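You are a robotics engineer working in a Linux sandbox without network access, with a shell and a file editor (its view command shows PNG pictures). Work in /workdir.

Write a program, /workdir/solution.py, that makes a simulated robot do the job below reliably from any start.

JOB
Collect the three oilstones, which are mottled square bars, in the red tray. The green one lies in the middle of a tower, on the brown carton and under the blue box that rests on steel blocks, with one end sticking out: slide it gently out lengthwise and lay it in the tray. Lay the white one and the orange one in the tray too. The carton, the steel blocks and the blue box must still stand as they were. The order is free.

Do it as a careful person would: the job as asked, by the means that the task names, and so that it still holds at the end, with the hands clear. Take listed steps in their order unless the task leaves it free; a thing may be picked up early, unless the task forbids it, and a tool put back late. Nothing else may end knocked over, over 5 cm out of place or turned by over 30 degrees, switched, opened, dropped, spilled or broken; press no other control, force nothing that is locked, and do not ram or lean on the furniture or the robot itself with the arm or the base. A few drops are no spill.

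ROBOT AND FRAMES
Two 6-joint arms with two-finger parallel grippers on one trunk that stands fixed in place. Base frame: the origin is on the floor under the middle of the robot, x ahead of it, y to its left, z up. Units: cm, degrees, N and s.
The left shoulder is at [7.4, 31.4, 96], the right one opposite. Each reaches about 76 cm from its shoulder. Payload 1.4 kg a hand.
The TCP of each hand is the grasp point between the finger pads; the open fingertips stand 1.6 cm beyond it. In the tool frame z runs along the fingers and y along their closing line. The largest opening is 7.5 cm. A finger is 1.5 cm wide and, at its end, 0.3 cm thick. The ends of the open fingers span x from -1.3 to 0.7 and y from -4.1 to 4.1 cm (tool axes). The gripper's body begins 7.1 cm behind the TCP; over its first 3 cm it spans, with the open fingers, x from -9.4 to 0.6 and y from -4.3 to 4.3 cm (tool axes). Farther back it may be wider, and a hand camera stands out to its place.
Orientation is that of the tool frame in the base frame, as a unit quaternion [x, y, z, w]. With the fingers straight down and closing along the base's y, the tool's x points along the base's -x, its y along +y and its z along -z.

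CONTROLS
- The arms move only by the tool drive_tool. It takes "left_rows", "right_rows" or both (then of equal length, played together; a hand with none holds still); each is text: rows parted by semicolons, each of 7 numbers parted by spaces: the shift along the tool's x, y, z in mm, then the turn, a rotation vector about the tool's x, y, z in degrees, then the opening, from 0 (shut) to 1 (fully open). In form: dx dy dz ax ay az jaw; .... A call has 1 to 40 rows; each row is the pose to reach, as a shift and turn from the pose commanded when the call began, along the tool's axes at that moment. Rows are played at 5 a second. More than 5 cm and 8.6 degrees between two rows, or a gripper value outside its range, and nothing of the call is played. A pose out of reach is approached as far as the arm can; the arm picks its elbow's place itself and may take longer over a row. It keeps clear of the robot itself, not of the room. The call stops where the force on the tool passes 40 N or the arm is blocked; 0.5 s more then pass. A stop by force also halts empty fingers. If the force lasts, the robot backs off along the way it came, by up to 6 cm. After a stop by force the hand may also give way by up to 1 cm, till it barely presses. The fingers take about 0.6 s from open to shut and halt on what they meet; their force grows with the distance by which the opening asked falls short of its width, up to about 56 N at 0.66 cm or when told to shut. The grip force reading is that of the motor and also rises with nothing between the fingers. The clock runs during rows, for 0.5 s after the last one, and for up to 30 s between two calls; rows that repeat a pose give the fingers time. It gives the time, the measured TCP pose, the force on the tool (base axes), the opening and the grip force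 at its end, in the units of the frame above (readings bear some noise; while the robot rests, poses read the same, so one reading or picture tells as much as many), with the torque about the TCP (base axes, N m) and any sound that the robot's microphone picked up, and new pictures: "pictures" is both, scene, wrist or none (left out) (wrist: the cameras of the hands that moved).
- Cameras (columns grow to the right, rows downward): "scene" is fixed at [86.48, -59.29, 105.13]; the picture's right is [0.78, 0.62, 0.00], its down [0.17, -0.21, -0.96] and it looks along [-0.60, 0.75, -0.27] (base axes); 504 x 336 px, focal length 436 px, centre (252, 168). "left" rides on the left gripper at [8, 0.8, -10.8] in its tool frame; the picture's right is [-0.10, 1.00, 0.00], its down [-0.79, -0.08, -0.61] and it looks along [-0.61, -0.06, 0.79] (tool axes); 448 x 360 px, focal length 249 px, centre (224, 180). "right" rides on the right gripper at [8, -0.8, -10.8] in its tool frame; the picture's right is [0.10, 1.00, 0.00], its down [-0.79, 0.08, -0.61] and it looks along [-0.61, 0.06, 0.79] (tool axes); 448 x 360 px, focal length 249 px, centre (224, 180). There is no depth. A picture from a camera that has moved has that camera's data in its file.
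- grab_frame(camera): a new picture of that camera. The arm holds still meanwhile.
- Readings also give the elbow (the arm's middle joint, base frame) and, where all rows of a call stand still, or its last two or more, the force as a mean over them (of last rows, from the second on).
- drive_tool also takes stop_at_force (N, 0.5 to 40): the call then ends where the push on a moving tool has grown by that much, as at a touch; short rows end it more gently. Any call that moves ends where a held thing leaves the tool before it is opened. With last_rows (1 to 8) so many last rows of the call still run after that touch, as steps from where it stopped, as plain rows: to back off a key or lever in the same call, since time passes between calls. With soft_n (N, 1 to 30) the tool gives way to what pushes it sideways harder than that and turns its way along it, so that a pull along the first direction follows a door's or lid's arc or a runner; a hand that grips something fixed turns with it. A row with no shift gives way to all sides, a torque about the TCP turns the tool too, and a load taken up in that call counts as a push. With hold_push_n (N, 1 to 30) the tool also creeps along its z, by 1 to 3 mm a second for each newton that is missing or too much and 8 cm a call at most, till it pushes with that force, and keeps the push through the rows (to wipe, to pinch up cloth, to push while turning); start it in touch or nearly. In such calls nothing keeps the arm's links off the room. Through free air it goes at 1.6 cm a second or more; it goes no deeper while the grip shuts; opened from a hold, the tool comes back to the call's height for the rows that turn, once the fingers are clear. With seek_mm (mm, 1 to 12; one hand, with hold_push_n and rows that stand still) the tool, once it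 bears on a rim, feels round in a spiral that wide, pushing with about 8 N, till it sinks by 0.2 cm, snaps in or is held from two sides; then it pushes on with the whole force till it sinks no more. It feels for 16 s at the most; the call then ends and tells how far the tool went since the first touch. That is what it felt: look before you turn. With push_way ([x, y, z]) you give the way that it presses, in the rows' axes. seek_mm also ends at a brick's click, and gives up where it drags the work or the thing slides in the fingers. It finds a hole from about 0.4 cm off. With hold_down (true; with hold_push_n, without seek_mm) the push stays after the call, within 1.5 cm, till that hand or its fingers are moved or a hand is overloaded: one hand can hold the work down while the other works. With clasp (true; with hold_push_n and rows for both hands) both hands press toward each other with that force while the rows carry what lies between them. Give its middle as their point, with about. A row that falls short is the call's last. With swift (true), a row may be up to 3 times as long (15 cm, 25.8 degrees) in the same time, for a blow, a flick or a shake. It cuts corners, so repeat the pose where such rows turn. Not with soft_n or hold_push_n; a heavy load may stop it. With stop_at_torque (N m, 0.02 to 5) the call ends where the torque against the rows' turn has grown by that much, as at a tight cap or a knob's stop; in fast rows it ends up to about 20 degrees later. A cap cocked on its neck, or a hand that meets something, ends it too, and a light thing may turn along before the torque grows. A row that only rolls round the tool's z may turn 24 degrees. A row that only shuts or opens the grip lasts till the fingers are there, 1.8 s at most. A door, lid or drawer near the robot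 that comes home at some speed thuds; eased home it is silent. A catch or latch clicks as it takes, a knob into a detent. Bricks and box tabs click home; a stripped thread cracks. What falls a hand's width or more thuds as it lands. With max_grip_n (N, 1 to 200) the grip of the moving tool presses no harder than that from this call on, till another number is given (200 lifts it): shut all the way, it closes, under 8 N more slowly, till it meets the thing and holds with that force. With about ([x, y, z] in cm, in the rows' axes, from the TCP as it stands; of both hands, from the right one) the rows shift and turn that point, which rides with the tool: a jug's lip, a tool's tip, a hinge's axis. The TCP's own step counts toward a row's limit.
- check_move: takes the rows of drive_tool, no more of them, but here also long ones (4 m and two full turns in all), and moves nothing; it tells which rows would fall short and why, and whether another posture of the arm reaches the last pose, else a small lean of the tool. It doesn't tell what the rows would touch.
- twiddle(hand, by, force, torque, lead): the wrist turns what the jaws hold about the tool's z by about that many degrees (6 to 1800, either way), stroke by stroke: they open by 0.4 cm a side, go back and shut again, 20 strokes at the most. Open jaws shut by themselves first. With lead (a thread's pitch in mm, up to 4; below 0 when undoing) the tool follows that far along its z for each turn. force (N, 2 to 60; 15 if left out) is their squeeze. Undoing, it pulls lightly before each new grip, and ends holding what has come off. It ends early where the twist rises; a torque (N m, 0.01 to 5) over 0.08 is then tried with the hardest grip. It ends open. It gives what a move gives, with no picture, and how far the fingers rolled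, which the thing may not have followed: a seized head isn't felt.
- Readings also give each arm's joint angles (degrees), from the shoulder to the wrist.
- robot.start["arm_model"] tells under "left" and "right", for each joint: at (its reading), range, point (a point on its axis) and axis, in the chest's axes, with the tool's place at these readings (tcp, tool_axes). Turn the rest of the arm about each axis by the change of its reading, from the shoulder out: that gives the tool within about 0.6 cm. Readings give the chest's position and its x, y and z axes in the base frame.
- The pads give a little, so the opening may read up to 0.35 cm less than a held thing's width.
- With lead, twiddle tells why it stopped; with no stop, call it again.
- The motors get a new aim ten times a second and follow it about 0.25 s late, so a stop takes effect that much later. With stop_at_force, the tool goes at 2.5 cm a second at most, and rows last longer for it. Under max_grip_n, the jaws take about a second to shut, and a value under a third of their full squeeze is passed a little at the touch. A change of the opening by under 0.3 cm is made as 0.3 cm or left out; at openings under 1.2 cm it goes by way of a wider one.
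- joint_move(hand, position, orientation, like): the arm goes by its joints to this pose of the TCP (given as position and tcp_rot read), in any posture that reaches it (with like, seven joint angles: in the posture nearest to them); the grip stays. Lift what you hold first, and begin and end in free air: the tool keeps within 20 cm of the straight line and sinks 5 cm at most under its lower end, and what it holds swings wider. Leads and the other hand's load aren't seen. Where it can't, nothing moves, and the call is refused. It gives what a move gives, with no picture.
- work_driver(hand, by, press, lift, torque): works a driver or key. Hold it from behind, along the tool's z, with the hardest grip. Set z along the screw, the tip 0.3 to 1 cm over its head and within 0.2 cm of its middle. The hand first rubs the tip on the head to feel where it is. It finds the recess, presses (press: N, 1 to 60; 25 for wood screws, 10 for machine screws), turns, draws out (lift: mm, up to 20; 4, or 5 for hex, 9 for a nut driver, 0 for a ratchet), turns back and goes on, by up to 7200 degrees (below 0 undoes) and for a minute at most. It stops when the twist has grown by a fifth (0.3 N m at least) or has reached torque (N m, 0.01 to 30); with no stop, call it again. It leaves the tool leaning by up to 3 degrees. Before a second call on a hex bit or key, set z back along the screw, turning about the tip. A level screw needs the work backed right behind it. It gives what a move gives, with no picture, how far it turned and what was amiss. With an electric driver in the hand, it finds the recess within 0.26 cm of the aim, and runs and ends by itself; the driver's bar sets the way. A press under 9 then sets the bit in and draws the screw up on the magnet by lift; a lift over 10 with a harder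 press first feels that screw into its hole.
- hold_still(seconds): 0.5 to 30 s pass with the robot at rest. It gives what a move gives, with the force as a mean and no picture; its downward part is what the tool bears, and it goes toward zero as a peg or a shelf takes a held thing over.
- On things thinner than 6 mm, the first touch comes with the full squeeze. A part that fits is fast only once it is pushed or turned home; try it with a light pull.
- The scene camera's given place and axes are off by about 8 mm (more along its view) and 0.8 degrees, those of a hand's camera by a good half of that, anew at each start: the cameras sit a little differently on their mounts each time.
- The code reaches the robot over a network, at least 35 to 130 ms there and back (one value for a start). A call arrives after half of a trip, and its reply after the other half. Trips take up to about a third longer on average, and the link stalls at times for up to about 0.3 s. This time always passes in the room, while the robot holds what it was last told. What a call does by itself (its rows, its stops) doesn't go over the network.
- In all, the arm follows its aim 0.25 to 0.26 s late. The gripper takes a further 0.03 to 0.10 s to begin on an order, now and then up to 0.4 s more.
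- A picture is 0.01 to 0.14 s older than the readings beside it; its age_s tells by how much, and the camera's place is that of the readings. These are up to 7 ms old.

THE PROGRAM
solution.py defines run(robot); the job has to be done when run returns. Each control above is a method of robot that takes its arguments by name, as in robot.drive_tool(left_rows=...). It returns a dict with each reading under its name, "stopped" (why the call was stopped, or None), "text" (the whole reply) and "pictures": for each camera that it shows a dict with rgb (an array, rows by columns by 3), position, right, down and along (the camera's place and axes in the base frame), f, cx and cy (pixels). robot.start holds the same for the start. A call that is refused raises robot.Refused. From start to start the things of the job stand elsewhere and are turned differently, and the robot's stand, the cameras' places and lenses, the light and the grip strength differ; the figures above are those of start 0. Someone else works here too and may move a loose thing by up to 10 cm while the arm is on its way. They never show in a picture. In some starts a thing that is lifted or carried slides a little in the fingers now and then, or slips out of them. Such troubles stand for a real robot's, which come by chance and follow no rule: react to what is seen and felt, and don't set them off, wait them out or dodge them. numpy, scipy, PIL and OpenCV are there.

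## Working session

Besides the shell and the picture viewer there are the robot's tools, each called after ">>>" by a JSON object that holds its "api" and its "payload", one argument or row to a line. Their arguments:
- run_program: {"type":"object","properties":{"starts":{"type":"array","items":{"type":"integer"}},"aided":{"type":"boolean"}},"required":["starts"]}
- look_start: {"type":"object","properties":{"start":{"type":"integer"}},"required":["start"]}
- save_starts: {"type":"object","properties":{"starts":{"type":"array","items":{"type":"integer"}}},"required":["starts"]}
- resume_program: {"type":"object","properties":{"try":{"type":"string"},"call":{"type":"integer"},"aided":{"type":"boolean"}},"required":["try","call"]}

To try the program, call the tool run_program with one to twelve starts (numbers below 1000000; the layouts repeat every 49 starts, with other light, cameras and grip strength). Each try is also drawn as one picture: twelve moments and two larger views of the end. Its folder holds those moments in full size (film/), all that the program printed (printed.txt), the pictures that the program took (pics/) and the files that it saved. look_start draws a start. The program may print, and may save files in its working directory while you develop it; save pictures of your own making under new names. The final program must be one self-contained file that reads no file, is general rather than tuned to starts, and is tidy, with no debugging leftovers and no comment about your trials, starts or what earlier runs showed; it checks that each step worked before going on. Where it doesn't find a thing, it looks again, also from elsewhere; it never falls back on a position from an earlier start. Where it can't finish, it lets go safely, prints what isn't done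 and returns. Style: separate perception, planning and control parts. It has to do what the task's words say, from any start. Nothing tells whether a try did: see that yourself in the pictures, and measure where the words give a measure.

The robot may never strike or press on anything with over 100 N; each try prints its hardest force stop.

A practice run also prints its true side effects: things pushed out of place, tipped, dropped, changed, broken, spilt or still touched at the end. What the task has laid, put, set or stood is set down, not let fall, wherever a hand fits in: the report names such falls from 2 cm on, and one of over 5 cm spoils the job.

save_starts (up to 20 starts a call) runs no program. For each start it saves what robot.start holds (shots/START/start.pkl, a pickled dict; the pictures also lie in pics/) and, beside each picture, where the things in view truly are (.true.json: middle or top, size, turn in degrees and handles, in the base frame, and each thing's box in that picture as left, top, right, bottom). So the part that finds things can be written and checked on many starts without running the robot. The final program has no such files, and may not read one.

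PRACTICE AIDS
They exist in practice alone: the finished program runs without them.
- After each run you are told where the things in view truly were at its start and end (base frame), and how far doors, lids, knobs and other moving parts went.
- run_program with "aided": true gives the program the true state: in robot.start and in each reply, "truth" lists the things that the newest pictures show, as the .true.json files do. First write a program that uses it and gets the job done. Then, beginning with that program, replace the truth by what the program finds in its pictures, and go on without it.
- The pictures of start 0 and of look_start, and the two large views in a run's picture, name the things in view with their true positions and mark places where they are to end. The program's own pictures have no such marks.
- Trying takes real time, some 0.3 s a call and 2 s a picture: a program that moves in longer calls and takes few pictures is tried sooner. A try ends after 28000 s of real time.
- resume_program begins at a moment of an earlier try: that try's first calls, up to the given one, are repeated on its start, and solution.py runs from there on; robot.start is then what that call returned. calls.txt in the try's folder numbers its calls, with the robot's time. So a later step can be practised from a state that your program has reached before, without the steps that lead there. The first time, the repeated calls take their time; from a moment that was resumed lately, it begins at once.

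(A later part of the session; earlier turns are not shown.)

View /workdir/dev/v.png

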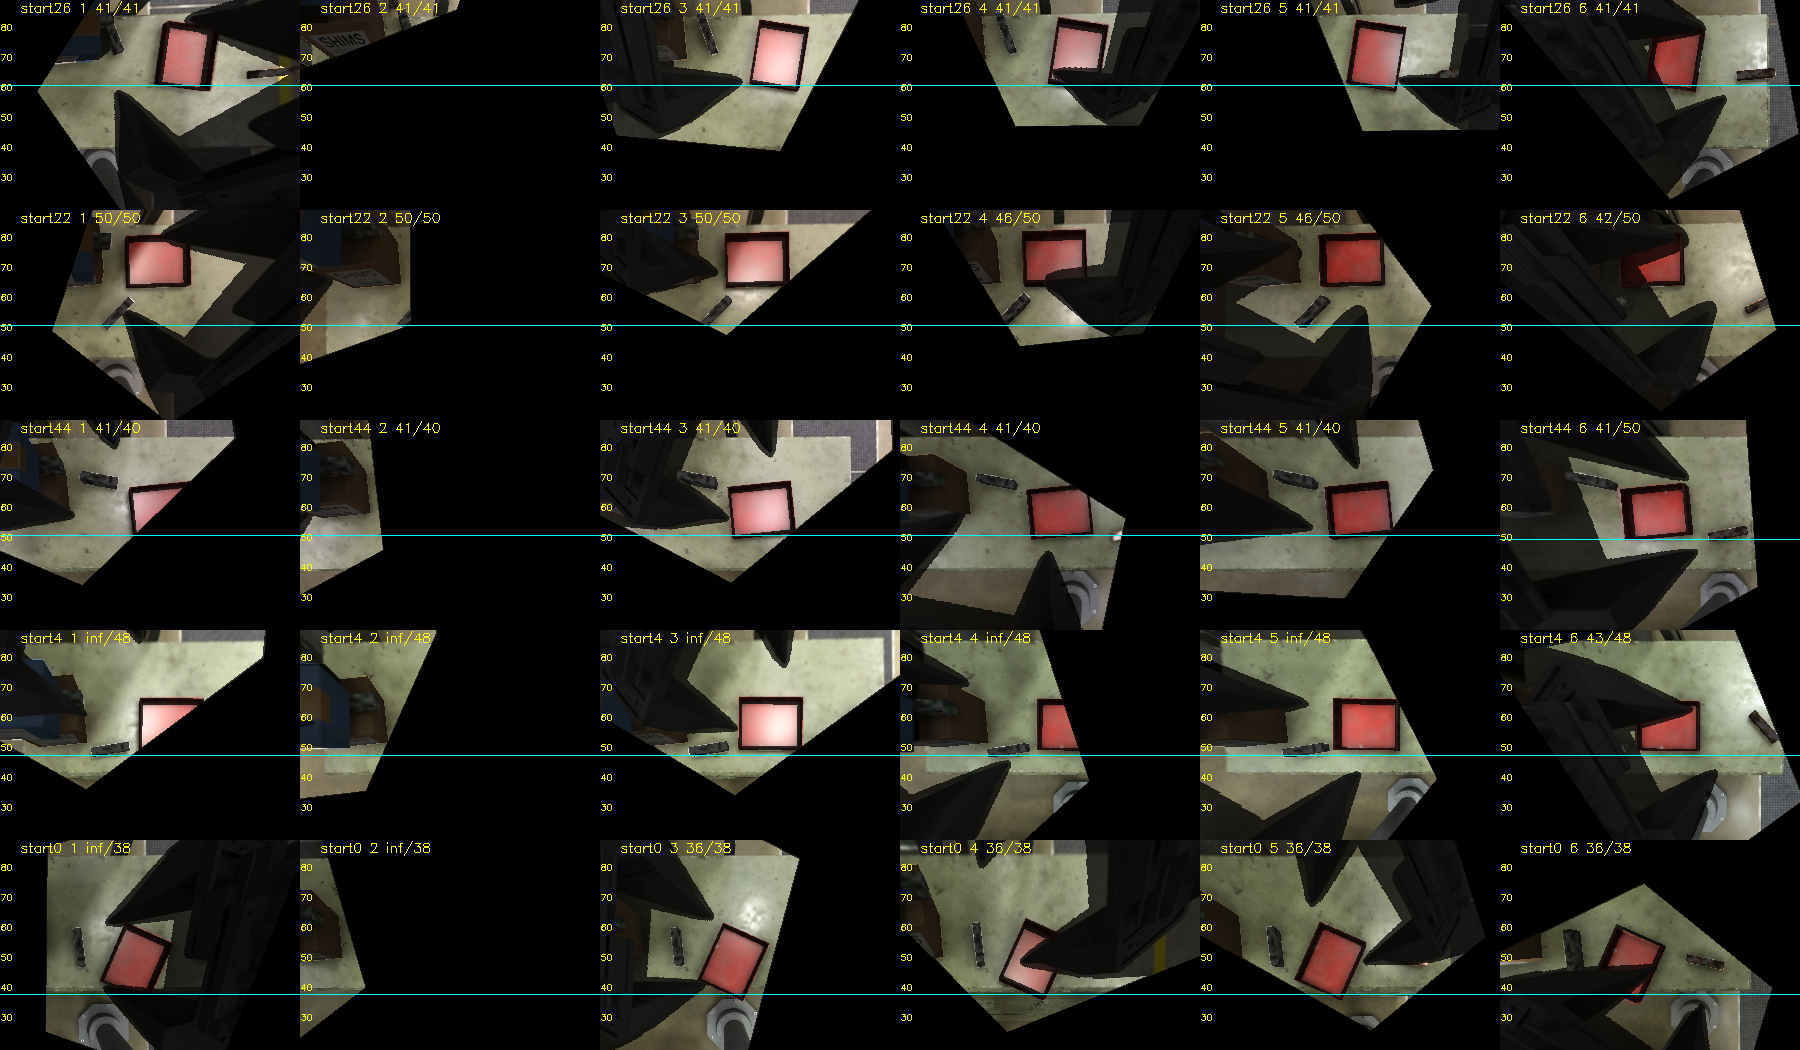

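```bash
cd /workdir && wc -l src/* && cat src/a_geometry.py src/b_perception.py
```

```text
  160 src/a_geometry.py
  695 src/b_perception.py
  422 src/c_planning.py
  108 src/d_control.py
  277 src/e_job.py
 1662 total
"""Collects three oilstones in a tray; the green one is slid out of its tower.

Perception fits box models to the edges in the pictures and calibrates the arms
on the way. Planning picks grasps, places and paths that are in reach and clear.
Control moves the hands and checks each step. Lengths are in cm and angles in
degrees; a pose is a 4 x 4 matrix, in the base frame unless said otherwise.
"""
import itertools
from collections import namedtuple
from contextlib import contextmanager, suppress
from functools import lru_cache

import cv2
import numpy as np
from scipy.spatial.transform import Rotation

# ==============================================================================
# Geometry
# ==============================================================================

X, Y, UP = np.eye(3)
SIDES = ("left", "right")
CORNERS = np.array(list(itertools.product((-1.0, 1.0), repeat=3)))


def unit(vector):
    return vector / (np.linalg.norm(vector, axis=-1, keepdims=True) + 1e-12)


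def grid(*axes):
    """Every combination of the given values, one in each row."""
    return np.stack(np.meshgrid(*axes, indexing="ij"), -1).reshape(-1, len(axes)).astype(float)


def make_pose(shift=(0, 0, 0), turn=(0, 0, 0)):
    """The pose (or poses) with a shift and a rotation vector."""
    shift, turn = np.broadcast_arrays(np.asarray(shift, float), np.radians(turn))
    angle = np.linalg.norm(turn, axis=-1)[..., None, None]
    cross = np.cross(np.eye(3), unit(turn)[..., None, :])
    pose = np.zeros(shift.shape[:-1] + (4, 4))
    pose[..., :3, :3] = np.eye(3) + np.sin(angle) * cross + (1 - np.cos(angle)) * cross @ cross
    pose[..., :3, 3] = shift
    pose[..., 3, 3] = 1
    return pose


def spin(axis, angle):
    return make_pose(turn=np.multiply.outer(angle, axis))


def axes_pose(position, *axes):
    pose = make_pose(position)
    pose[:3, :3] = Rotation.from_matrix(np.column_stack(axes)).as_matrix()
    return pose


def origin(pose):
    return pose[..., :3, 3]


def heading(pose):
    return np.degrees(np.arctan2(pose[..., 1, 0], pose[..., 0, 0]))


def invert(pose):
    return np.linalg.inv(pose)


def carry(pose, points):
    """Points given in a frame (or in many), seen from outside."""
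    return points @ np.swapaxes(pose[..., :3, :3], -1, -2) + origin(pose)[..., None, :]


def nudge(pose, shift=(0, 0, 0), turn=(0, 0, 0)):
    """The pose shifted, and turned about its own origin, in the outer axes."""
    moved = make_pose(shift, turn) @ pose
    moved[..., :3, 3] = origin(pose) + shift
    return moved


def gap(start, end):
    """The shift and turn that nudge one pose into another, as six numbers."""
    turn = Rotation.from_matrix(end[..., :3, :3] @ np.swapaxes(start[..., :3, :3], -1, -2))
    return np.concatenate([origin(end) - origin(start), turn.as_rotvec(degrees=True)], -1)


def span(change):
    """How far and by what angle such six numbers move a pose."""
    return np.linalg.norm(change[..., :3], axis=-1), np.linalg.norm(change[..., 3:], axis=-1)


def box_distance(local, half):
    """Signed distance from a box of points that are given in its frame."""
    over = np.abs(local) - half
    return np.linalg.norm(np.maximum(over, 0), axis=-1) + np.minimum(over.max(-1), 0)


def box_hides(eye, points, half):
    """Whether a box lies between the eye and the points, all in its frame."""
    rays = points - eye
    rays = np.where(np.abs(rays) < 1e-9, 1e-9, rays)
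    first, second = (-half - eye) / rays, (half - eye) / rays
    enter, leave = np.minimum(first, second).max(-1), np.maximum(first, second).min(-1)
    return (enter < leave) & (enter < 1) & (leave > 0)


class Arm:
    """Kinematics of one arm in closed form, for one pose or many."""

    SHOULDER, UPPER, FORE, LINK, HAND, TCP_OFFSET = 2.0, 26.4, 25.22, 7.4, 16.63, 4.4
    FORE_BEND = 13.76

    def __init__(self, side, start):
        model = start["arm_model"][side]
        self.limits = np.array(model["range"], float)[[0, 1, 3, 4, 5, 6]]
        self.base = np.array(start["chest position"]) + np.array(model["point"][0]) * [1, 1, 0]
        self.sense = model["axis"][0][2]

    def chain(self, joints):
        """The tool's pose, the elbow's place and the pose of the wrist link."""
        first, shoulder, elbow, pitch, swing, roll = np.moveaxis(joints, -1, 0)
        upper = (make_pose(self.base) @ spin(UP, self.sense * first)
                 @ make_pose(self.SHOULDER * X) @ spin(Y, shoulder - 90))
        fore = upper @ make_pose(self.UPPER * X) @ spin(Y, elbow - self.FORE_BEND)
        link = fore @ make_pose(self.FORE * X) @ spin(Y, pitch + self.FORE_BEND)
        tool = (link @ make_pose(self.LINK * X) @ spin(UP, self.sense * (90 - swing))
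                @ spin(X, self.sense * roll) @ make_pose([self.HAND, 0, -self.TCP_OFFSET], 90 * Y))
        return tool, origin(fore), link

    def forward(self, joints):
        return self.chain(joints)[0]

    def inverse(self, tool):
        """The joint angles for a pose, and the reach that is left over."""
        across, along = tool[..., :3, 0], tool[..., :3, 2]
        wrist = origin(tool) - self.HAND * along - self.TCP_OFFSET * across - self.base
        bearing = np.arctan2(wrist[..., 1], wrist[..., 0])
        cos, sin = np.cos(bearing), np.sin(bearing)
        pitch = np.arctan2(-along[..., 2], along[..., 0] * cos + along[..., 1] * sin)
        swing = np.arcsin(np.clip(along[..., 1] * cos - along[..., 0] * sin, -1, 1))
        out = np.hypot(wrist[..., 0], wrist[..., 1]) - self.SHOULDER - self.LINK * np.cos(pitch)
        rise = wrist[..., 2] + self.LINK * np.sin(pitch)
        span = np.clip(np.hypot(out, rise), 2, self.UPPER + self.FORE - 1e-6)
        excess = self.UPPER ** 2 - self.FORE ** 2
        upper = np.arctan2(rise, out) + np.arccos((span ** 2 + excess) / (2 * self.UPPER * span))
        fore = np.arctan2(rise, out) - np.arccos((span ** 2 - excess) / (2 * self.FORE * span))
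        level = np.stack([-np.sin(pitch) * cos, -np.sin(pitch) * sin, -np.cos(pitch)], -1)
        roll = np.arctan2((across * np.cross(along, level)).sum(-1), (across * level).sum(-1))
        joints = np.degrees(np.stack([self.sense * bearing, -upper, upper - fore, pitch + fore,
                                      -self.sense * swing, self.sense * roll], -1))
        joints += [0, 90, self.FORE_BEND, -self.FORE_BEND, 90, 0]
        return joints, self.UPPER + self.FORE - np.hypot(out, rise)

    def slack(self, tool, errors):
        """How far a pose lies inside the reach and the joint ranges (cm; 4 degrees count as 1)."""
        joints, reach = self.inverse(tool)
        low, high = self.limits.T + errors
        return np.minimum(reach, np.minimum(joints - low, high - joints).min(-1) / 4)


# ==============================================================================
# Perception
# ==============================================================================

BENCH_Z = 71.0
WORKSPACE = np.array([[27.0, -52.0], [88.0, 56.0]])
SEARCH_RADIUS = 13.0
EDGE_CONTRAST = 0.22    # of the logarithm of the colour, across the bench's edge
CAPTURE = 36            # pixels by which an edge may lie off its expected place
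TRAY_WALL, TRAY_FLOOR = 0.8, 0.5
SIZES = {"stone": (12, 2.5, 2.5), "tray": (20, 16, 2.4), "carton": (16, 14, 10),
         "box": (16, 11, 6), "steel": (6, 5, 4)}
STONE_LENGTH, STONE_WIDTH = SIZES["stone"][:2]
STONES = ("white", "orange", "green")
FULL_OPENING = 7.5

# How the tower is built: name, kind, place above the carton's foot, and turn. Its x axis
# runs along the green stone, from the free end inward. Each part is then fitted by itself.
TOWER = (("carton", "carton", (0, 0, 5), 5), ("box", "box", (2, 4.5, 17), 0),
         ("near steel", "steel", (2, 4.5, 12), 0), ("far steel", "steel", (2, -4.5, 12), 0),
         ("green", "stone", (-4.1, -0.5, 11.25), 0))
TOWER_HEADING, TOWER_HEIGHT = 90.0, 20.0

# Outline of a finger as its camera sees it, in tool axes; y counts from the pad outward.
FINGER_OUTLINE = np.array([[-4.43, 0.11, -2.7], [-0.77, -0.06, 1.55], [0.51, -0.02, 1.74],
                           [0.63, 0.18, 1.46], [0.63, 0.65, -1.13], [0.65, 2.13, -4.72]])
MOUNTS = {side: axes_pose([8, 0.8 * sign, -10.8], [-0.0975 * sign, 0.9952, 0],
                          [-0.787, -0.077 * sign, -0.612], [-0.6092, -0.0597 * sign, 0.7908])
          for side, sign in zip(SIDES, (1, -1))}

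# Spreads (three shifts and three turns, or six joints) of what is not known exactly.
JOINT_SPREAD = (0.7, 1.0, 1.4, 2.2, 2.2, 2.2)
MOUNT_SPREAD = (0.5, 0.35, 0.6, 0.6, 0.6, 0.6)
WOBBLE_SPREAD = np.array([0.15, 0.15, 0.15, 0.35, 0.35, 0.35])
SCENE_SPREAD = (0.8, 0.8, 0.8, 0.7, 0.7, 0.7)
MOVED_SPREAD = np.array([6.0, 6.0, 0.0, 0.0, 0.0, 35.0])
GUESS_SPREAD = np.array([0.8, 0.8, 0.0, 0.0, 0.0, 3.0])
TILT_SPREAD = np.array([0.0, 0.0, 0.7, 6.0, 6.0, 0.0])
LAID_SPREAD = (0.4, 0.4, 0.12, 0.3, 0.3, 3.0)
GRIPPED_SPREAD = (0.3, 0.03, 0.3, 0.3, 1.5, 0.3)
SLIDE_SPREAD = np.array([0.4, 0.0, 0.4, 0.0, 4.0, 0.0])


def soft_step(value):
    return 0.5 + 0.5 * np.tanh(value)


def blur(image, width):
    return cv2.GaussianBlur(image, (0, 0), width)


def sample(image, pixels, outside=0.0):
    flat = pixels.reshape(-1, pixels.shape[-2], 2).astype(np.float32)
    values = [cv2.remap(image, flat[k:k + 30000], None, cv2.INTER_LINEAR, borderValue=outside)
              for k in range(0, len(flat), 30000)]
    return np.concatenate(values).reshape(pixels.shape[:-1] + image.shape[2:])


class Picture:
    """One picture with its lens, and maps of how much each pixel looks like each kind of thing."""

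    def __init__(self, camera, data):
        self.camera = camera
        self.focal = data["f"]
        self.centre = np.array([data["cx"], data["cy"]]) - 0.5
        self.colour = np.log(blur(data["rgb"].astype(np.float32), 0.7) + 8)
        self.light = np.log(data["rgb"].mean(2, dtype=np.float32) + 80)
        self.red = self.colour[..., 0] - self.colour[..., 1]
        self.yellow = self.colour[..., 1] - self.colour[..., 2]
        self.maps = {
            "tray": soft_step((self.red - 0.7 * np.maximum(self.yellow, 0) - 0.16) / 0.12),
            "box": soft_step((-self.red - self.yellow - 0.25) / 0.15),
            "carton": soft_step((np.minimum(self.red, self.yellow - 0.06) - 0.16) / 0.08)}
        self.deep_red = soft_step((self.red - np.maximum(self.yellow, 0) - 0.35) / 0.1)
        self.clear = np.zeros_like(self.light)
        self.clear[2:-2, 2:-2] = 1

    def project(self, local):
        """Pixels of points that are given in the camera's frame."""
        depth = local[..., 2:]
        return np.where(depth > 1, local[..., :2] / np.maximum(depth, 1) * self.focal + self.centre, -99)

    def cover(self, mask, local, margin):
        """Strikes the convex shape of some points out of a mask."""
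        local = np.c_[local[:, :2], np.maximum(local[:, 2], 1.01)]
        hull = cv2.convexHull(np.round(self.project(local)).astype(np.int32))
        cv2.fillConvexPoly(mask, hull, 0)
        cv2.polylines(mask, [hull], True, 0, 2 * margin + 1)

    def bench_depth(self, camera):
        """For each pixel, how far away a stone on the bench would be."""
        rows, columns = np.indices(self.light.shape)
        rays = np.dstack([(np.dstack([columns, rows]) - self.centre) / self.focal, np.ones_like(rows)])
        return (origin(camera)[2] - BENCH_Z - 1.5) / np.maximum(-rays @ camera[2, :3], 0.01)

    def mottle(self, depth, pale):
        """How much each pixel looks like a stone at this depth: blotchy and, if so asked, pale."""
        scales = 3 * 1.5 ** np.arange(6)
        wanted = np.clip(self.focal / np.maximum(depth, 1), scales[0], scales[-1])
        paleness = 2.2 * (self.light - 5.4) - 4.5 * (self.yellow - self.red) - 3.5 * self.maps["tray"]
        level = np.zeros_like(self.light)
< truncated lines 292-620 >
...name in names}
        root = np.linalg.cholesky(slopes[names[-1]] @ cov @ slopes[names[-1]].T + 1e-12 * np.eye(6))
        basis = np.linalg.solve(root, slopes[names[-1]] @ cov)
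        levers, tables = [], []
        for name in names:
            model = self._model_points(picture, name, state)[0]
            if len(model[0]):
                found = self._profiles(picture, name, self._frame(picture, name, state), model, CAPTURE)
                levers.append(found[0] @ slopes[name] @ basis.T)
                tables.append(found[1])
        if not levers:
            return state
        levers, table = np.vstack(levers), np.vstack(tables).astype(np.float32)
        best = np.zeros((1, 6))
        for spread in (2.0, 1.0, 0.5, 0.25):
            width = max(1.5, 0.8 * spread * np.median(np.linalg.norm(levers, axis=1)))
            widened = cv2.blur(cv2.dilate(table, np.ones((1, 2 * int(width / 2) + 1))), (2 * int(width) + 1, 1))
            trials = np.resize(best, (400, 6)) + spread * self.random.normal(size=(400, 6))
            columns = np.clip(2 * (trials @ levers.T + CAPTURE) + 0.5, 0, 4 * CAPTURE).astype(int)
            merits = (widened[np.arange(len(table)), columns].mean(1) - 0.004 * (trials ** 2).sum(1)
                      + 0.4 * score(state + trials @ basis))
            best = trials[np.argsort(-merits)[:16]]
        return state + best[:4].mean(0) @ basis

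    def _align(self, picture, names, state, prior, cov, widths):
        """Pulls the models of some things onto the picture's edges, from coarse to fine."""
        frame_slopes = {name: self._frame_slopes(picture, name, state) for name in names}
        for step, width in enumerate(widths):
            if step % 3 == 0:
                models = {name: self._model_points(picture, name, state) for name in names}
            weight, pull = np.zeros_like(cov), np.zeros_like(state)
            hits = total = 0.0
            for name, (model, _) in models.items():
                if not len(model[0]):
                    continue
                frame = self._frame(picture, name, state)
                slopes, offsets, confidence = self._measure(picture, name, frame, model, width)
                trust = confidence ** 2 / (1 + (offsets / width) ** 2) / width ** 2
                table = np.c_[slopes, offsets]
                by_edge = (model[2] == np.unique(model[2])[:, None]) * 1.0
                sums = by_edge @ (table * trust[:, None])
                bias = 0.3 + 0.03 * picture.focal / np.linalg.norm(origin(frame))
                normal = (table.T @ (table * trust[:, None])
                          - sums.T @ (sums / (by_edge @ trust + bias ** -2)[:, None]))
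                weight += frame_slopes[name].T @ normal[:6, :6] @ frame_slopes[name]
                pull += frame_slopes[name].T @ normal[:6, 6]
                share = model[3] / np.sqrt(by_edge.sum(1) @ by_edge)
                hits, total = hits + share @ confidence, total + share.sum()
            pull += weight @ (state - prior)
            state = prior + posterior(cov, weight) @ pull
        seen = max(share for _, share in models.values())
        return Fit(prior, cov, weight, pull, hits / max(total, 1e-9), seen)

    def _contrast(self, picture, name, frames, likeness, clear):
        """For each trial frame: how much more the thing's inside looks like it than its surround."""
        thing = self.things[name]
        inside, around = thing.probes()
        pixels = picture.project(carry(frames, np.vstack([inside, around])))
        weights, values = sample(clear, pixels), sample(likeness, pixels)
        count = len(inside)
        weights[:, count:] *= ~box_hides(origin(invert(frames))[:, None], around, thing.half + 0.4)
        means = [((weights * values)[:, part].sum(1) + 0.4 * doubt) / (weights[:, part].sum(1) + doubt)
                 for part, doubt in ((slice(count), 0.15 * count), (slice(count, None), 2.0))]
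        return np.where(weights[:, :count].mean(1) > 0.3, means[0] - means[1], 0)

    def _scorer(self, picture, names):
        """A function that tells, for trial states, how well some things stand out where they would be."""
        first, clear = self.things[names[0]], picture.clear.copy()
        if first.kind == "stone":
            for other in self.things.values():
                if other.known and other is not first and other.kind != "tray" and not first.holder:
                    corners = carry(self._frame(picture, other.name, None), CORNERS * other.half)
                    if corners[:, 2].max() > 1:
                        picture.cover(clear, corners, 1)
            depth = 12.0 if first.holder else picture.bench_depth(self.camera(picture.camera))
            maps = {first.name: picture.mottle(depth, first.name != "green")}
        else:
            maps = {name: picture.maps[name] for name in names if name in picture.maps}
        return lambda states: np.mean([self._contrast(picture, name, self._frame(picture, name, states),
                                                      likeness, clear) for name, likeness in maps.items()], 0)

    def _guesses(self, thing, score, into_state, tumbled):
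        """States for the places where a thing may be if it has moved, from a coarse search."""
        step = 1.3 if thing.kind == "stone" else 2.0
        low, high = WORKSPACE - self.place_of(thing.name)[:2]
        if thing.known:
            low, high = np.clip(low, -SEARCH_RADIUS, -step), np.clip(high, step, SEARCH_RADIUS)
        turns = np.arange(-30, 31, 15) if thing.known and not tumbled else np.arange(-90, 90, 15)
        turns = (0,) if thing.name in self.tower else turns
        moves = grid(*map(np.arange, low, high, (step, step)), (0,), (0,), (0,), turns)
        steps = np.array([step / 2, step / 2, 0, 0, 0, 7 * (len(turns) > 1)])
        rough = score(self.state + moves @ into_state)
        for _ in range(4 if thing.kind == "stone" else 2):
            if rough.max() < 0.1:
                return
            best = moves[rough.argmax()]
            apart = np.abs(moves - best)
            apart[:, 5] = np.minimum(apart[:, 5], 180 - apart[:, 5])
            rough[(apart <= 4.1 * steps).all(1)] = 0
            for scale in (1, 0.6, 0.35):
                near = best + self.random.normal(size=(120, 6)) * steps * scale
                best = near[np.argsort(score(self.state + near @ into_state))[-8:]].mean(0)
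            yield self.state + best @ into_state

    def _hypotheses(self, names, score, sought, tumbled):
        """What may have become of some things: a state to start from, the doubt round that,
        the doubt round the old belief, and how unlikely it is."""
        thing = self.things[names[0]]
        into_state = sum(np.eye(len(self.state))[self.slots[name]] for name in names)
        free = np.array([1, 1, 1, 1, 1, thing.name not in self.tower])

        def widened(spread):
            return self.cov + into_state.T @ np.diag((free * spread) ** 2) @ into_state

        if thing.known:
            yield self.state, self.cov, self.cov, 0.0
        if thing.holder:
            yield self.state, widened(SLIDE_SPREAD), widened(SLIDE_SPREAD), 0.06
        elif sought:
            guesses = list(self._guesses(thing, score, into_state, tumbled))
            for state in [self.state] * thing.known + guesses:
                yield state, widened(GUESS_SPREAD), widened(MOVED_SPREAD), 0.12
                if tumbled and thing.kind == "stone":
                    yield state, widened(GUESS_SPREAD + TILT_SPREAD), widened(MOVED_SPREAD + TILT_SPREAD), 0.24

    def _overlaps(self, name, state):
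        """Whether a stone would lie inside another thing."""
        axis = carry(self.pose(name, state), np.outer(np.linspace(-5, 5, 9), X))
        return any(box_distance(carry(invert(self.pose(other.name, state)), axis), other.half).min() < 0.2
                   for other in self.things.values()
                   if other.known and other.name != name and other.kind != "tray")

    def _find(self, picture, names, sought, tumbled):
        """The best fit for some things that move as one, or None; sought ones may have moved."""
        thing, score = self.things[names[0]], self._scorer(picture, names)
        distance = np.linalg.norm(origin(self._frame(picture, thing.name, None)))
        coarse = np.clip((0.35 if thing.kind == "stone" else 0.5) * picture.focal / distance, 1.5, 5)
        widths = [*np.geomspace(coarse, 1, 7), 1, 1]
        fits = []
        for state, near, cov, penalty in self._hypotheses(names, score, sought, tumbled):
            prior = self.state if thing.known else state
            for start, first in ((state, 0), (self._capture(picture, names, score, state, near), 3)):
                fit = self._align(picture, names, start, prior, cov, widths[first:])
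                fit.contrast, fit.penalty = score(fit.state[None])[0], penalty
                inside = penalty and thing.kind == "stone" and self._overlaps(thing.name, fit.state)
                if convincing(fit, thing) and not inside:
                    fits.append(fit)
        return max(fits, key=Fit.merit, default=None)

    def _fit_fingers(self, picture):
        """Calibrates where a hand camera sits, from the outline of the open fingers."""
        slot = self.slots[picture.camera, "mount"]
        known = self.mount_known[picture.camera]
        fits = []
        for shift in [np.zeros(3)] if known else 0.5 * np.vstack([np.zeros(3), CORNERS]):
            state = self.state.copy()
            state[slot][:3] += shift
            widths = (1.5, 1, 1) if known else (8, 6, 4, 3, 2, 1.5, 1, 1)
            fits.append(self._align(picture, ["fingers"], state, self.state, self.cov, widths))
        best = max(fits, key=lambda fit: fit.match)
        if best.match > 0.6:
            self.state, self.cov = best.state, best.cov
            self.mount_known[picture.camera] = True

    def _cover_hands(self, picture):
        """Marks what the grippers hide."""
        for side in SIDES:
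            frame = invert(self.camera(picture.camera)) @ self.tool(side)
            margin = 3 if self.mount_known[side] or side != picture.camera else 12
            for shape in gripper_shapes(self.opening[side]):
                local = carry(frame, shape)
                if side == picture.camera or local[:, 2].min() > 1:
                    picture.cover(picture.clear, local, margin)

    def _trace_bench(self, picture):
        """Follows the bench from the things toward the robot, till a picture shows its edge."""
        (near, right), (_, left) = np.min(self.footholds, 0), np.max(self.footholds, 0)
        steps = np.arange(near + 1.5, WORKSPACE[0, 0], -0.5)
        points = grid(steps, np.arange(right, left, 1.0), (self.bench_height(),))
        local = carry(invert(self.camera(picture.camera)), points)
        colours = sample(picture.colour, picture.project(local)).reshape(len(steps), -1, 3)
        visible = self._visible(picture, local, None).reshape(len(steps), -1)
        for k in range(4, len(steps)):
            both = visible[k] & visible[k - 4]
            if both.sum() < 12:
                return
            if np.median(np.linalg.norm(colours[k] - colours[k - 4], axis=1)[both]) > EDGE_CONTRAST:
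                self.bench_edge = max(self.bench_edge, steps[k])
                return
            self.bench_seen = min(self.bench_seen, steps[k])

    def in_view(self, picture, name):
        """The share of a known thing's edges that a picture should show."""
        return self._model_points(picture, name, self.state)[1]

    def observe(self, picture, sought=(), tumbled=False):
        """Updates the belief from a picture; gives the names of the things that it confirms.

        Known things are looked for round their places, unknown sought ones everywhere."""
        if picture.camera != "scene" and self.opening[picture.camera] > 4:
            self._fit_fingers(picture)
        self._cover_hands(picture)
        found = []
        for names in (self.tower, ["tray"], *([name] for name in STONES if name not in self.tower)):
            thing = self.things[names[0]]
            wanted = any(name in sought for name in names)
            if thing.holder not in (None, picture.camera):
                continue
            if not wanted and not (thing.known and max(self.in_view(picture, n) for n in names) > 0.2):
                continue
            fit = self._find(picture, names, wanted, tumbled)
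            if fit is None:
                continue
            self.state, self.cov = fit.state, fit.cov
            for name in names:
                if not self.things[name].known and name in ("carton", "tray", "white", "orange"):
                    self.footholds += [p[:2] for p in carry(self.pose(name), CORNERS * self.things[name].half * 0.8)]
                self.things[name].known = True
            found += names
        if picture.camera != "scene" and "tray" in found and origin(self.camera(picture.camera))[2] > BENCH_Z + 22:
            self._trace_bench(picture)
        return found


def convincing(fit, thing):
    """Whether a fit may be believed; a new place takes more proof than the known one."""
    if not fit.penalty or thing.holder:
        return fit.seen > 0.2 and fit.match > (0.45 if thing.kind != "carton" else 0.3) and fit.surprise < 40
    if thing.kind == "stone":
        return fit.seen > 0.4 and fit.match > 0.5 and fit.contrast > 0.35
    return fit.seen > 0.3 and fit.match > (0.45 if thing.kind != "carton" else 0.3) and fit.contrast > 0.2


def posterior(cov, weight):
    result = np.linalg.solve(np.eye(len(cov)) + cov @ weight, cov)
    return (result + result.T) / 2


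def read_pose(reply, side):
    turn = Rotation.from_quat(reply[side + "_tcp_rot"]).as_rotvec(degrees=True)
    return make_pose(reply[side + "_position"], turn)


def camera_pose(data):
    return axes_pose(data["position"], data["right"], data["down"], data["along"])


def finger_points(opening):
    """Points on both fingers' outlines: places, directions, edge numbers, outward directions."""
    parts = []
    for sign in (1, -1):
        corners = (FINGER_OUTLINE + opening / 2 * Y) * [1, sign, 1]
        middle = np.array([0.3, sign * (opening / 2 + 0.2), -1.5])
        for a, b, count in zip(corners, corners[1:], (14, 4, 1, 10, 14)):
            points = a + (b - a) * (np.arange(count)[:, None] + 0.5) / count
            parts.append((points, np.tile(b - a, (count, 1)), np.full(count, len(parts)), points - middle))
    return [np.concatenate(part) for part in zip(*parts)]


def gripper_shapes(opening):
    """Convex shapes, in tool axes, that together cover a gripper."""
    finger = np.vstack([FINGER_OUTLINE, [[0.65, 2.2, -6.2], [0.65, 0, -6.2], [-9, 0, -6], [-9, 2.2, -6]]])
    body = grid((-9.4, 0.8), (-2.2 - max(opening / 2, 2), 2.2 + max(opening / 2, 2)), (-5.7, -9.5))
    return [(finger + opening / 2 * Y) * [1, sign, 1] for sign in (1, -1)] + [body]
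```

```bash
cd /workdir && sed -n 88,425p src/b_perception.py
```

```text
        cv2.polylines(mask, [hull], True, 0, 2 * margin + 1)

    def bench_depth(self, camera):
        """For each pixel, how far away a stone on the bench would be."""
        rows, columns = np.indices(self.light.shape)
        rays = np.dstack([(np.dstack([columns, rows]) - self.centre) / self.focal, np.ones_like(rows)])
        return (origin(camera)[2] - BENCH_Z - 1.5) / np.maximum(-rays @ camera[2, :3], 0.01)

    def mottle(self, depth, pale):
        """How much each pixel looks like a stone at this depth: blotchy and, if so asked, pale."""
        scales = 3 * 1.5 ** np.arange(6)
        wanted = np.clip(self.focal / np.maximum(depth, 1), scales[0], scales[-1])
        paleness = 2.2 * (self.light - 5.4) - 4.5 * (self.yellow - self.red) - 3.5 * self.maps["tray"]
        level = np.zeros_like(self.light)
        for scale in scales:
            share = np.maximum(0, 1 - np.abs(np.log(wanted / scale)) / np.log(1.5))
            if np.any(share):
                down, right = np.gradient(blur(self.light, 0.25 * scale) * scale)
                a, b, c = (blur(part, 0.4 * scale) for part in (right * right, right * down, down * down))
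                weakest = np.maximum((a + c) / 2 - np.hypot((a - c) / 2, b), 1e-6)
                level += share * (1.2 * np.log(weakest / 0.065 ** 2) + pale * blur(paleness, 0.35 * scale))
        return soft_step(level)


class Thing:
    """A box in the room. Its pose is in the tool's frame while a hand holds it."""

    def __init__(self, name, kind):
        self.name, self.kind = name, kind
        self.half = np.array(SIZES[kind]) / 2
        self.anchor = np.eye(4)
        self.holder = None
        self.known = False

    def solids(self):
        """The boxes that the thing is made of: middles and half sizes, in its frame."""
        if self.kind != "tray":
            return [(np.zeros(3), self.half)]
        return [(sign * axis * (self.half - TRAY_WALL / 2), self.half * (1 - axis) + axis * TRAY_WALL / 2)
                for axis in (X, Y) for sign in (-1, 1)]

    def edge_points(self, eye, focal):
        """Points on the edges that face the eye: places, directions, edge numbers, on the outline."""
        step = np.clip(box_distance(eye, self.half) * 5 / focal, 0.2, 1.5)
        facing = np.where(np.abs(eye) > self.half, np.sign(eye), 0)
        rows = []
        for number, (axis, a, b) in enumerate(itertools.product(range(3), (-1, 1), (-1, 1))):
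            i, j = (axis + 1) % 3, (axis + 2) % 3
            faces = int(facing[i] == a) + int(facing[j] == b)
            if faces == 1 or (faces == 2 and self.kind not in ("tray", "steel")):
                reach = self.half[axis] - 0.3
                row = np.zeros((max(2, int(2 * reach / step)), 8))
                row[:, axis] = np.linspace(-reach, reach, len(row))
                row[:, [i, j, 3 + axis, 6, 7]] = a * self.half[i], b * self.half[j], 1, number, faces
                rows.append(row)
        rows = np.vstack(rows) if rows else np.zeros((0, 8))
        return rows[:, :3], rows[:, 3:6], rows[:, 6].astype(int), rows[:, 7] == 1

    def probes(self):
        """Points that must look like the thing, and points round it that must not."""
        def ring(margin, heights, count):
            x, y = self.half[:2] + margin
            long = grid(np.linspace(-x, x, count), (-y, y), heights)
            short = grid((-x, x), np.linspace(-y, y, max(3, round(count * y / x)))[1:-1], heights)
            return np.vstack([long, short])

        top = self.half[2]
        if self.kind == "stone":
            return ring(-0.6, (0.5 - top, top - 0.5), 8), ring(0.9, (-top, top + 0.3), 7)
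        return ring(-0.5, (0.6 - top, top - 0.4), 7), ring(1.3, (-top, top + 0.5), 7)


class Fit:
    """What aligning some things with one picture gave: a new belief and how well it is borne out."""

    def __init__(self, prior, cov, weight, pull, match, seen):
        self.cov = posterior(cov, weight)
        change = self.cov @ pull
        self.state = prior + change
        self.surprise = change @ (pull - weight @ change)
        self.match, self.seen = match, seen
        self.contrast = self.penalty = 0.0

    def merit(self):
        proof = (self.match - 0.35 + self.contrast) * np.sqrt(self.seen)
        return proof - self.surprise / 200 - self.penalty


class World:
    """A Kalman filter over the places of the things and the errors of arms and cameras."""

    def __init__(self, start):
        self.arms = {side: Arm(side, start) for side in SIDES}
        self.scene_pose = camera_pose(start["pictures"]["scene"])
        self.told_mounts = {side: invert(read_pose(start, side)) @ camera_pose(start["pictures"][side])
                            for side in SIDES}
        self.footholds, self.bench_seen, self.bench_edge = [], np.inf, -np.inf
        self.random = np.random.default_rng(0)
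        self.things = {name: Thing(name, kind) for name, kind, *_ in
                       TOWER + (("tray", "tray"), ("white", "stone"), ("orange", "stone"))}
        self.tower = [name for name, *_ in TOWER]
        spreads = {"scene": SCENE_SPREAD, **{name: np.zeros(6) for name in self.things}}
        for side in SIDES:
            spreads.update({(side, "joints"): JOINT_SPREAD, (side, "mount"): MOUNT_SPREAD,
                            (side, "wobble"): WOBBLE_SPREAD})
        self.slots = {key: slice(6 * k, 6 * k + 6) for k, key in enumerate(spreads)}
        self.state = np.zeros(6 * len(spreads))
        self.cov = np.diag(np.concatenate(list(spreads.values())) ** 2)
        self.joints, self.opening = {}, {}
        self.mount_known = dict.fromkeys(SIDES, False)
        self.read(start)
        self._build_tower()
        for name, thing in self.things.items():
            if name not in self.tower:
                thing.anchor = make_pose([*WORKSPACE.mean(0), BENCH_Z + thing.half[2]])
            for other in self.things:
                self.cov[self.slots[name].start + 2, self.slots[other].start + 2] += 0.3 ** 2

    def _build_tower(self):
        foot = make_pose([*WORKSPACE.mean(0), BENCH_Z], TOWER_HEADING * UP)
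        turning = np.zeros(len(self.state))
        for name, _, place, turn in TOWER:
            anchor = self.things[name].anchor = foot @ make_pose(place, turn * UP)
            slot = self.slots[name]
            turning[slot] = 4 * np.r_[np.cross(np.radians(UP), origin(anchor) - origin(foot)), UP]
            self.cov[slot, slot] = np.diag(np.array([0.15, 0.15, 0.03, 0, 0, 0.5]) ** 2)
        self.cov += np.outer(turning, turning)

    # ---- what is believed

    def _locate(self, side, pose):
        """Takes in a hand's reading; its small posture-bound error fades as it moves."""
        joints = self.arms[side].inverse(pose)[0]
        slot, keep = self.slots[side, "wobble"], np.exp(-np.abs(joints - self.joints.get(side, joints)).max() / 40)
        self.state[slot] *= keep
        self.cov[slot] *= keep
        self.cov[:, slot] *= keep
        self.cov[slot, slot] += np.diag(WOBBLE_SPREAD ** 2) * (1 - keep ** 2)
        self.joints[side] = joints

    def read(self, reply):
        for side in SIDES:
            self._locate(side, read_pose(reply, side))
            self.opening[side] = reply[side + "_grip_width"]

    def picture(self, camera, data):
        if camera in SIDES:
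            self._locate(camera, camera_pose(data) @ invert(self.told_mounts[camera]))
        return Picture(camera, data)

    def _part(self, key, state):
        return (self.state if state is None else state)[..., self.slots[key]]

    def tool(self, side, state=None):
        """Where a hand truly is."""
        pose = self.arms[side].forward(self.joints[side] + self._part((side, "joints"), state))
        return nudge(pose, *np.split(self._part((side, "wobble"), state), 2, -1))

    def joint_errors(self, side):
        return self._part((side, "joints"), None)

    def readings_for(self, side, poses):
        """The joint readings at which a hand is truly at these poses."""
        shift, turn = np.split(self._part((side, "wobble"), None), 2)
        return self.arms[side].inverse(nudge(poses, -shift, -turn))[0] - self.joint_errors(side)

    def camera(self, name, state=None):
        if name == "scene":
            return nudge(self.scene_pose, *np.split(self._part(name, state), 2, -1))
        mount = nudge(MOUNTS[name], *np.split(self._part((name, "mount"), state), 2, -1))
        return self.tool(name, state) @ mount

    def pose(self, name, state=None):
        thing, (shift, turn) = self.things[name], np.split(self._part(name, state), 2, -1)
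        if thing.holder:
            return self.tool(thing.holder, state) @ make_pose(shift, turn) @ thing.anchor
        return nudge(nudge(thing.anchor, turn=turn * UP), shift, turn * (1 - UP))

    def put(self, name, pose, spread, holder=None):
        """Starts afresh with a thing, at a pose in the room or fixed to a hand."""
        thing, slot = self.things[name], self.slots[name]
        thing.anchor = invert(self.tool(holder)) @ pose if holder else pose
        thing.holder, thing.known = holder, True
        self.state[slot] = self.cov[slot] = self.cov[:, slot] = 0
        self.cov[slot, slot] = np.diag(np.square(spread))
        if name in self.tower:
            self.tower.remove(name)

    def place_of(self, name):
        return origin(self.pose(name))

    def missing(self):
        return [name for name, thing in self.things.items() if not thing.known]

    def held(self):
        return next((name for name, thing in self.things.items() if thing.holder), None)

    def grip(self, name, side, pose):
        """Notes that a hand has closed on a stone, which then lies square between the pads."""
        local = invert(self.tool(side)) @ pose
        across = np.sign(local[1, 1]) * Y
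        along = unit(local[:3, 0] * (1 - Y))
        local = axes_pose(origin(local) * (1 - Y), along, across, np.cross(along, across))
        self.put(name, self.tool(side) @ local, GRIPPED_SPREAD, side)

    def release(self, name):
        """Notes that a stone has left the hand and come to lie flat on what is below it."""
        pose = self.pose(name)
        floor = self.bench_height()
        for below, rise in (("tray", TRAY_FLOOR), ("carton", SIZES["carton"][2])):
            if (np.abs(origin(invert(self.pose(below)) @ pose)) < self.things[below].half)[:2].all():
                floor += rise
        self.put(name, make_pose([*origin(pose)[:2], floor + STONE_WIDTH / 2], heading(pose) * UP), LAID_SPREAD)

    def loosen(self, name):
        """Notes that a stone may have been pushed."""
        self.put(name, self.pose(name), LAID_SPREAD)

    def forget(self, name):
        self.put(name, make_pose([*WORKSPACE.mean(0), self.bench_height() + STONE_WIDTH / 2]), LAID_SPREAD)
        self.things[name].known = False

    def in_tower(self, name):
        """Whether some of a stone is still under the box, or all but."""
        ends = carry(invert(self.pose("box")) @ self.pose(name), np.outer((-1, 1), X) * STONE_LENGTH / 2)
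        return bool((box_distance(ends + 5.75 * UP, self.things["box"].half * (1 - UP) + 2 * UP) < 0.7).any())

    @contextmanager
    def without(self, name):
        """For a while, leaves a thing out of account."""
        thing = self.things[name]
        known, thing.known = thing.known, False
        yield
        thing.known = known

    def load(self, side):
        """The pose of what a hand holds, in its tool frame, or None."""
        for name, thing in self.things.items():
            if thing.holder == side:
                return invert(self.tool(side)) @ self.pose(name)
        return None

    def bench_height(self):
        return origin(self.pose("tray"))[2] - self.things["tray"].half[2]

    def in_tray(self, name):
        """Whether a stone is believed to lie flat on the tray's floor."""
        thing, tray = self.things[name], self.things["tray"]
        corners = carry(invert(self.pose("tray")) @ self.pose(name), CORNERS * thing.half)
        inside = (np.abs(corners[:, :2]) < tray.half[:2] - TRAY_WALL + 0.5).all()
        low = corners[:, 2].max() < TRAY_FLOOR - tray.half[2] + STONE_WIDTH + 1.0
        return thing.known and not thing.holder and inside and low

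    def bench_area(self):
        """Corners of a rectangle that is surely bench: between the things, and as far as it was traced."""
        low, high = np.min(self.footholds, 0), np.max(self.footholds, 0)
        return np.minimum(low, [max(self.bench_seen, self.bench_edge) + 3, np.inf]), high

    def on_bench(self, points):
        low, high = self.bench_area()
        return ((points[..., :2] >= low) & (points[..., :2] <= high)).all(-1)

    # ---- fitting models to a picture

    def _frame(self, picture, name, state):
        """The pose of a thing, or of the camera's own fingers, in the camera's frame."""
        pose = self.tool(picture.camera, state) if name == "fingers" else self.pose(name, state)
        return invert(self.camera(picture.camera, state)) @ pose

    def _frame_slopes(self, picture, name, state):
        """How that frame shifts and turns with each number of the state."""
        moved = self._frame(picture, name, state + 1e-3 * np.eye(len(state)))
        slopes = gap(self._frame(picture, name, state), moved).T / 1e-3
        return np.vstack([slopes[:3], np.radians(slopes[3:])])

    def _model_points(self, picture, name, state):
        """The edge points of a thing that the camera can see, and the share that they make up."""
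        frame = self._frame(picture, name, state)
        if name == "fingers":
            points, ways, edges, outward = finger_points(self.opening[picture.camera])
            return (points, ways, edges, np.ones(len(points), bool), outward), 1.0
        points, ways, edges, outline = self.things[name].edge_points(origin(invert(frame)), picture.focal)
        if not len(points):
            return (points, ways, edges, outline, points), 0.0
        keep = self._visible(picture, carry(frame, points), state, name)
        return tuple(part[keep] for part in (points, ways, edges, outline, points)), keep.mean()

    def _visible(self, picture, local, state, name=None):
        """Which points, given in the camera's frame, are in the picture and not hidden."""
        visible = sample(picture.clear, picture.project(local)) > 0.99
        for other in self.things.values():
            if other.name != name and (other.known or (other.name in self.tower and name in self.tower)):
                back = invert(self._frame(picture, other.name, state))
                for middle, half in other.solids():
                    visible &= ~box_hides(origin(back) - middle, carry(back, local) - middle, half - 0.05)
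        return visible

    def _profiles(self, picture, name, frame, model, reach):
        """Looks across each model edge: how its points move with the frame, and how much of an
        edge of this thing the picture has at each offset, in half pixels, and how sharp it is."""
        points, ways, _, outline, outward = model
        local, rotation = carry(frame, points), frame[:3, :3]
        pixels = picture.project(local)
        normals = unit(picture.project(local + 1e-3 * ways @ rotation.T) - pixels)[:, ::-1] * [1, -1]
        away = picture.project(local + 1e-3 * outward @ rotation.T) - pixels
        normals *= np.where((normals * away).sum(1) < 0, -1, 1)[:, None]
        gradient = np.c_[normals, -(normals * local[:, :2]).sum(1) / local[:, 2]]
        gradient *= picture.focal / np.maximum(local[:, 2:], 1)
        slopes = np.c_[gradient, np.cross(local - origin(frame), gradient)]

        line = pixels[:, None] + np.arange(-reach - 2, reach + 2.1, 0.5)[:, None] * normals[:, None]
        colour = sample(picture.colour, line, outside=(4.5, 4.5, 4.5))
        change = colour[:, 5:-3] - colour[:, 3:-5]
        kind = self.things[name].kind if name in self.things else name
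        strength = sharpness = np.linalg.norm(change, axis=2)
        if kind == "stone":
            around = 0.5 * (colour[:, 8:] - colour[:, 6:-2] + colour[:, 2:-6] - colour[:, :-8])
            strength = np.minimum(strength, 1.5 * np.linalg.norm(change - around, axis=2))
            strength *= 1 - sample(picture.deep_red, line[:, :-8])
        strength = strength ** 2 / (strength ** 2 + (0.1 if kind == "stone" else 0.15) ** 2)
        if kind in picture.maps:
            alike = sample(picture.maps[kind], line)
            fall = np.clip(1.5 * (alike[:, :-8] - alike[:, 8:]), 0, 1)
            within = np.minimum(alike[:, :-8], alike[:, 8:]) * (reach < 7)
            strength *= np.where(outline[:, None], fall, within)
        elif kind in ("fingers", "steel"):
            strength *= change.sum(2) > 0
        if kind != "fingers":
            strength *= sample(picture.clear, line[:, 4:-4]) > 0.99
        return slopes, strength, sharpness

    def _measure(self, picture, name, frame, model, width):
        """The nearest good edge across each model point: slopes, offsets and confidence."""
        reach = round(3 * width + 1)
        slopes, strength, sharpness = self._profiles(picture, name, frame, model, reach)
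        across = np.linspace(-reach, reach, strength.shape[1])
        near = strength * np.exp(-0.5 * (across / width) ** 2)
        votes = near * strength * sharpness / (sharpness.max(1, keepdims=True) + 1e-6)
```

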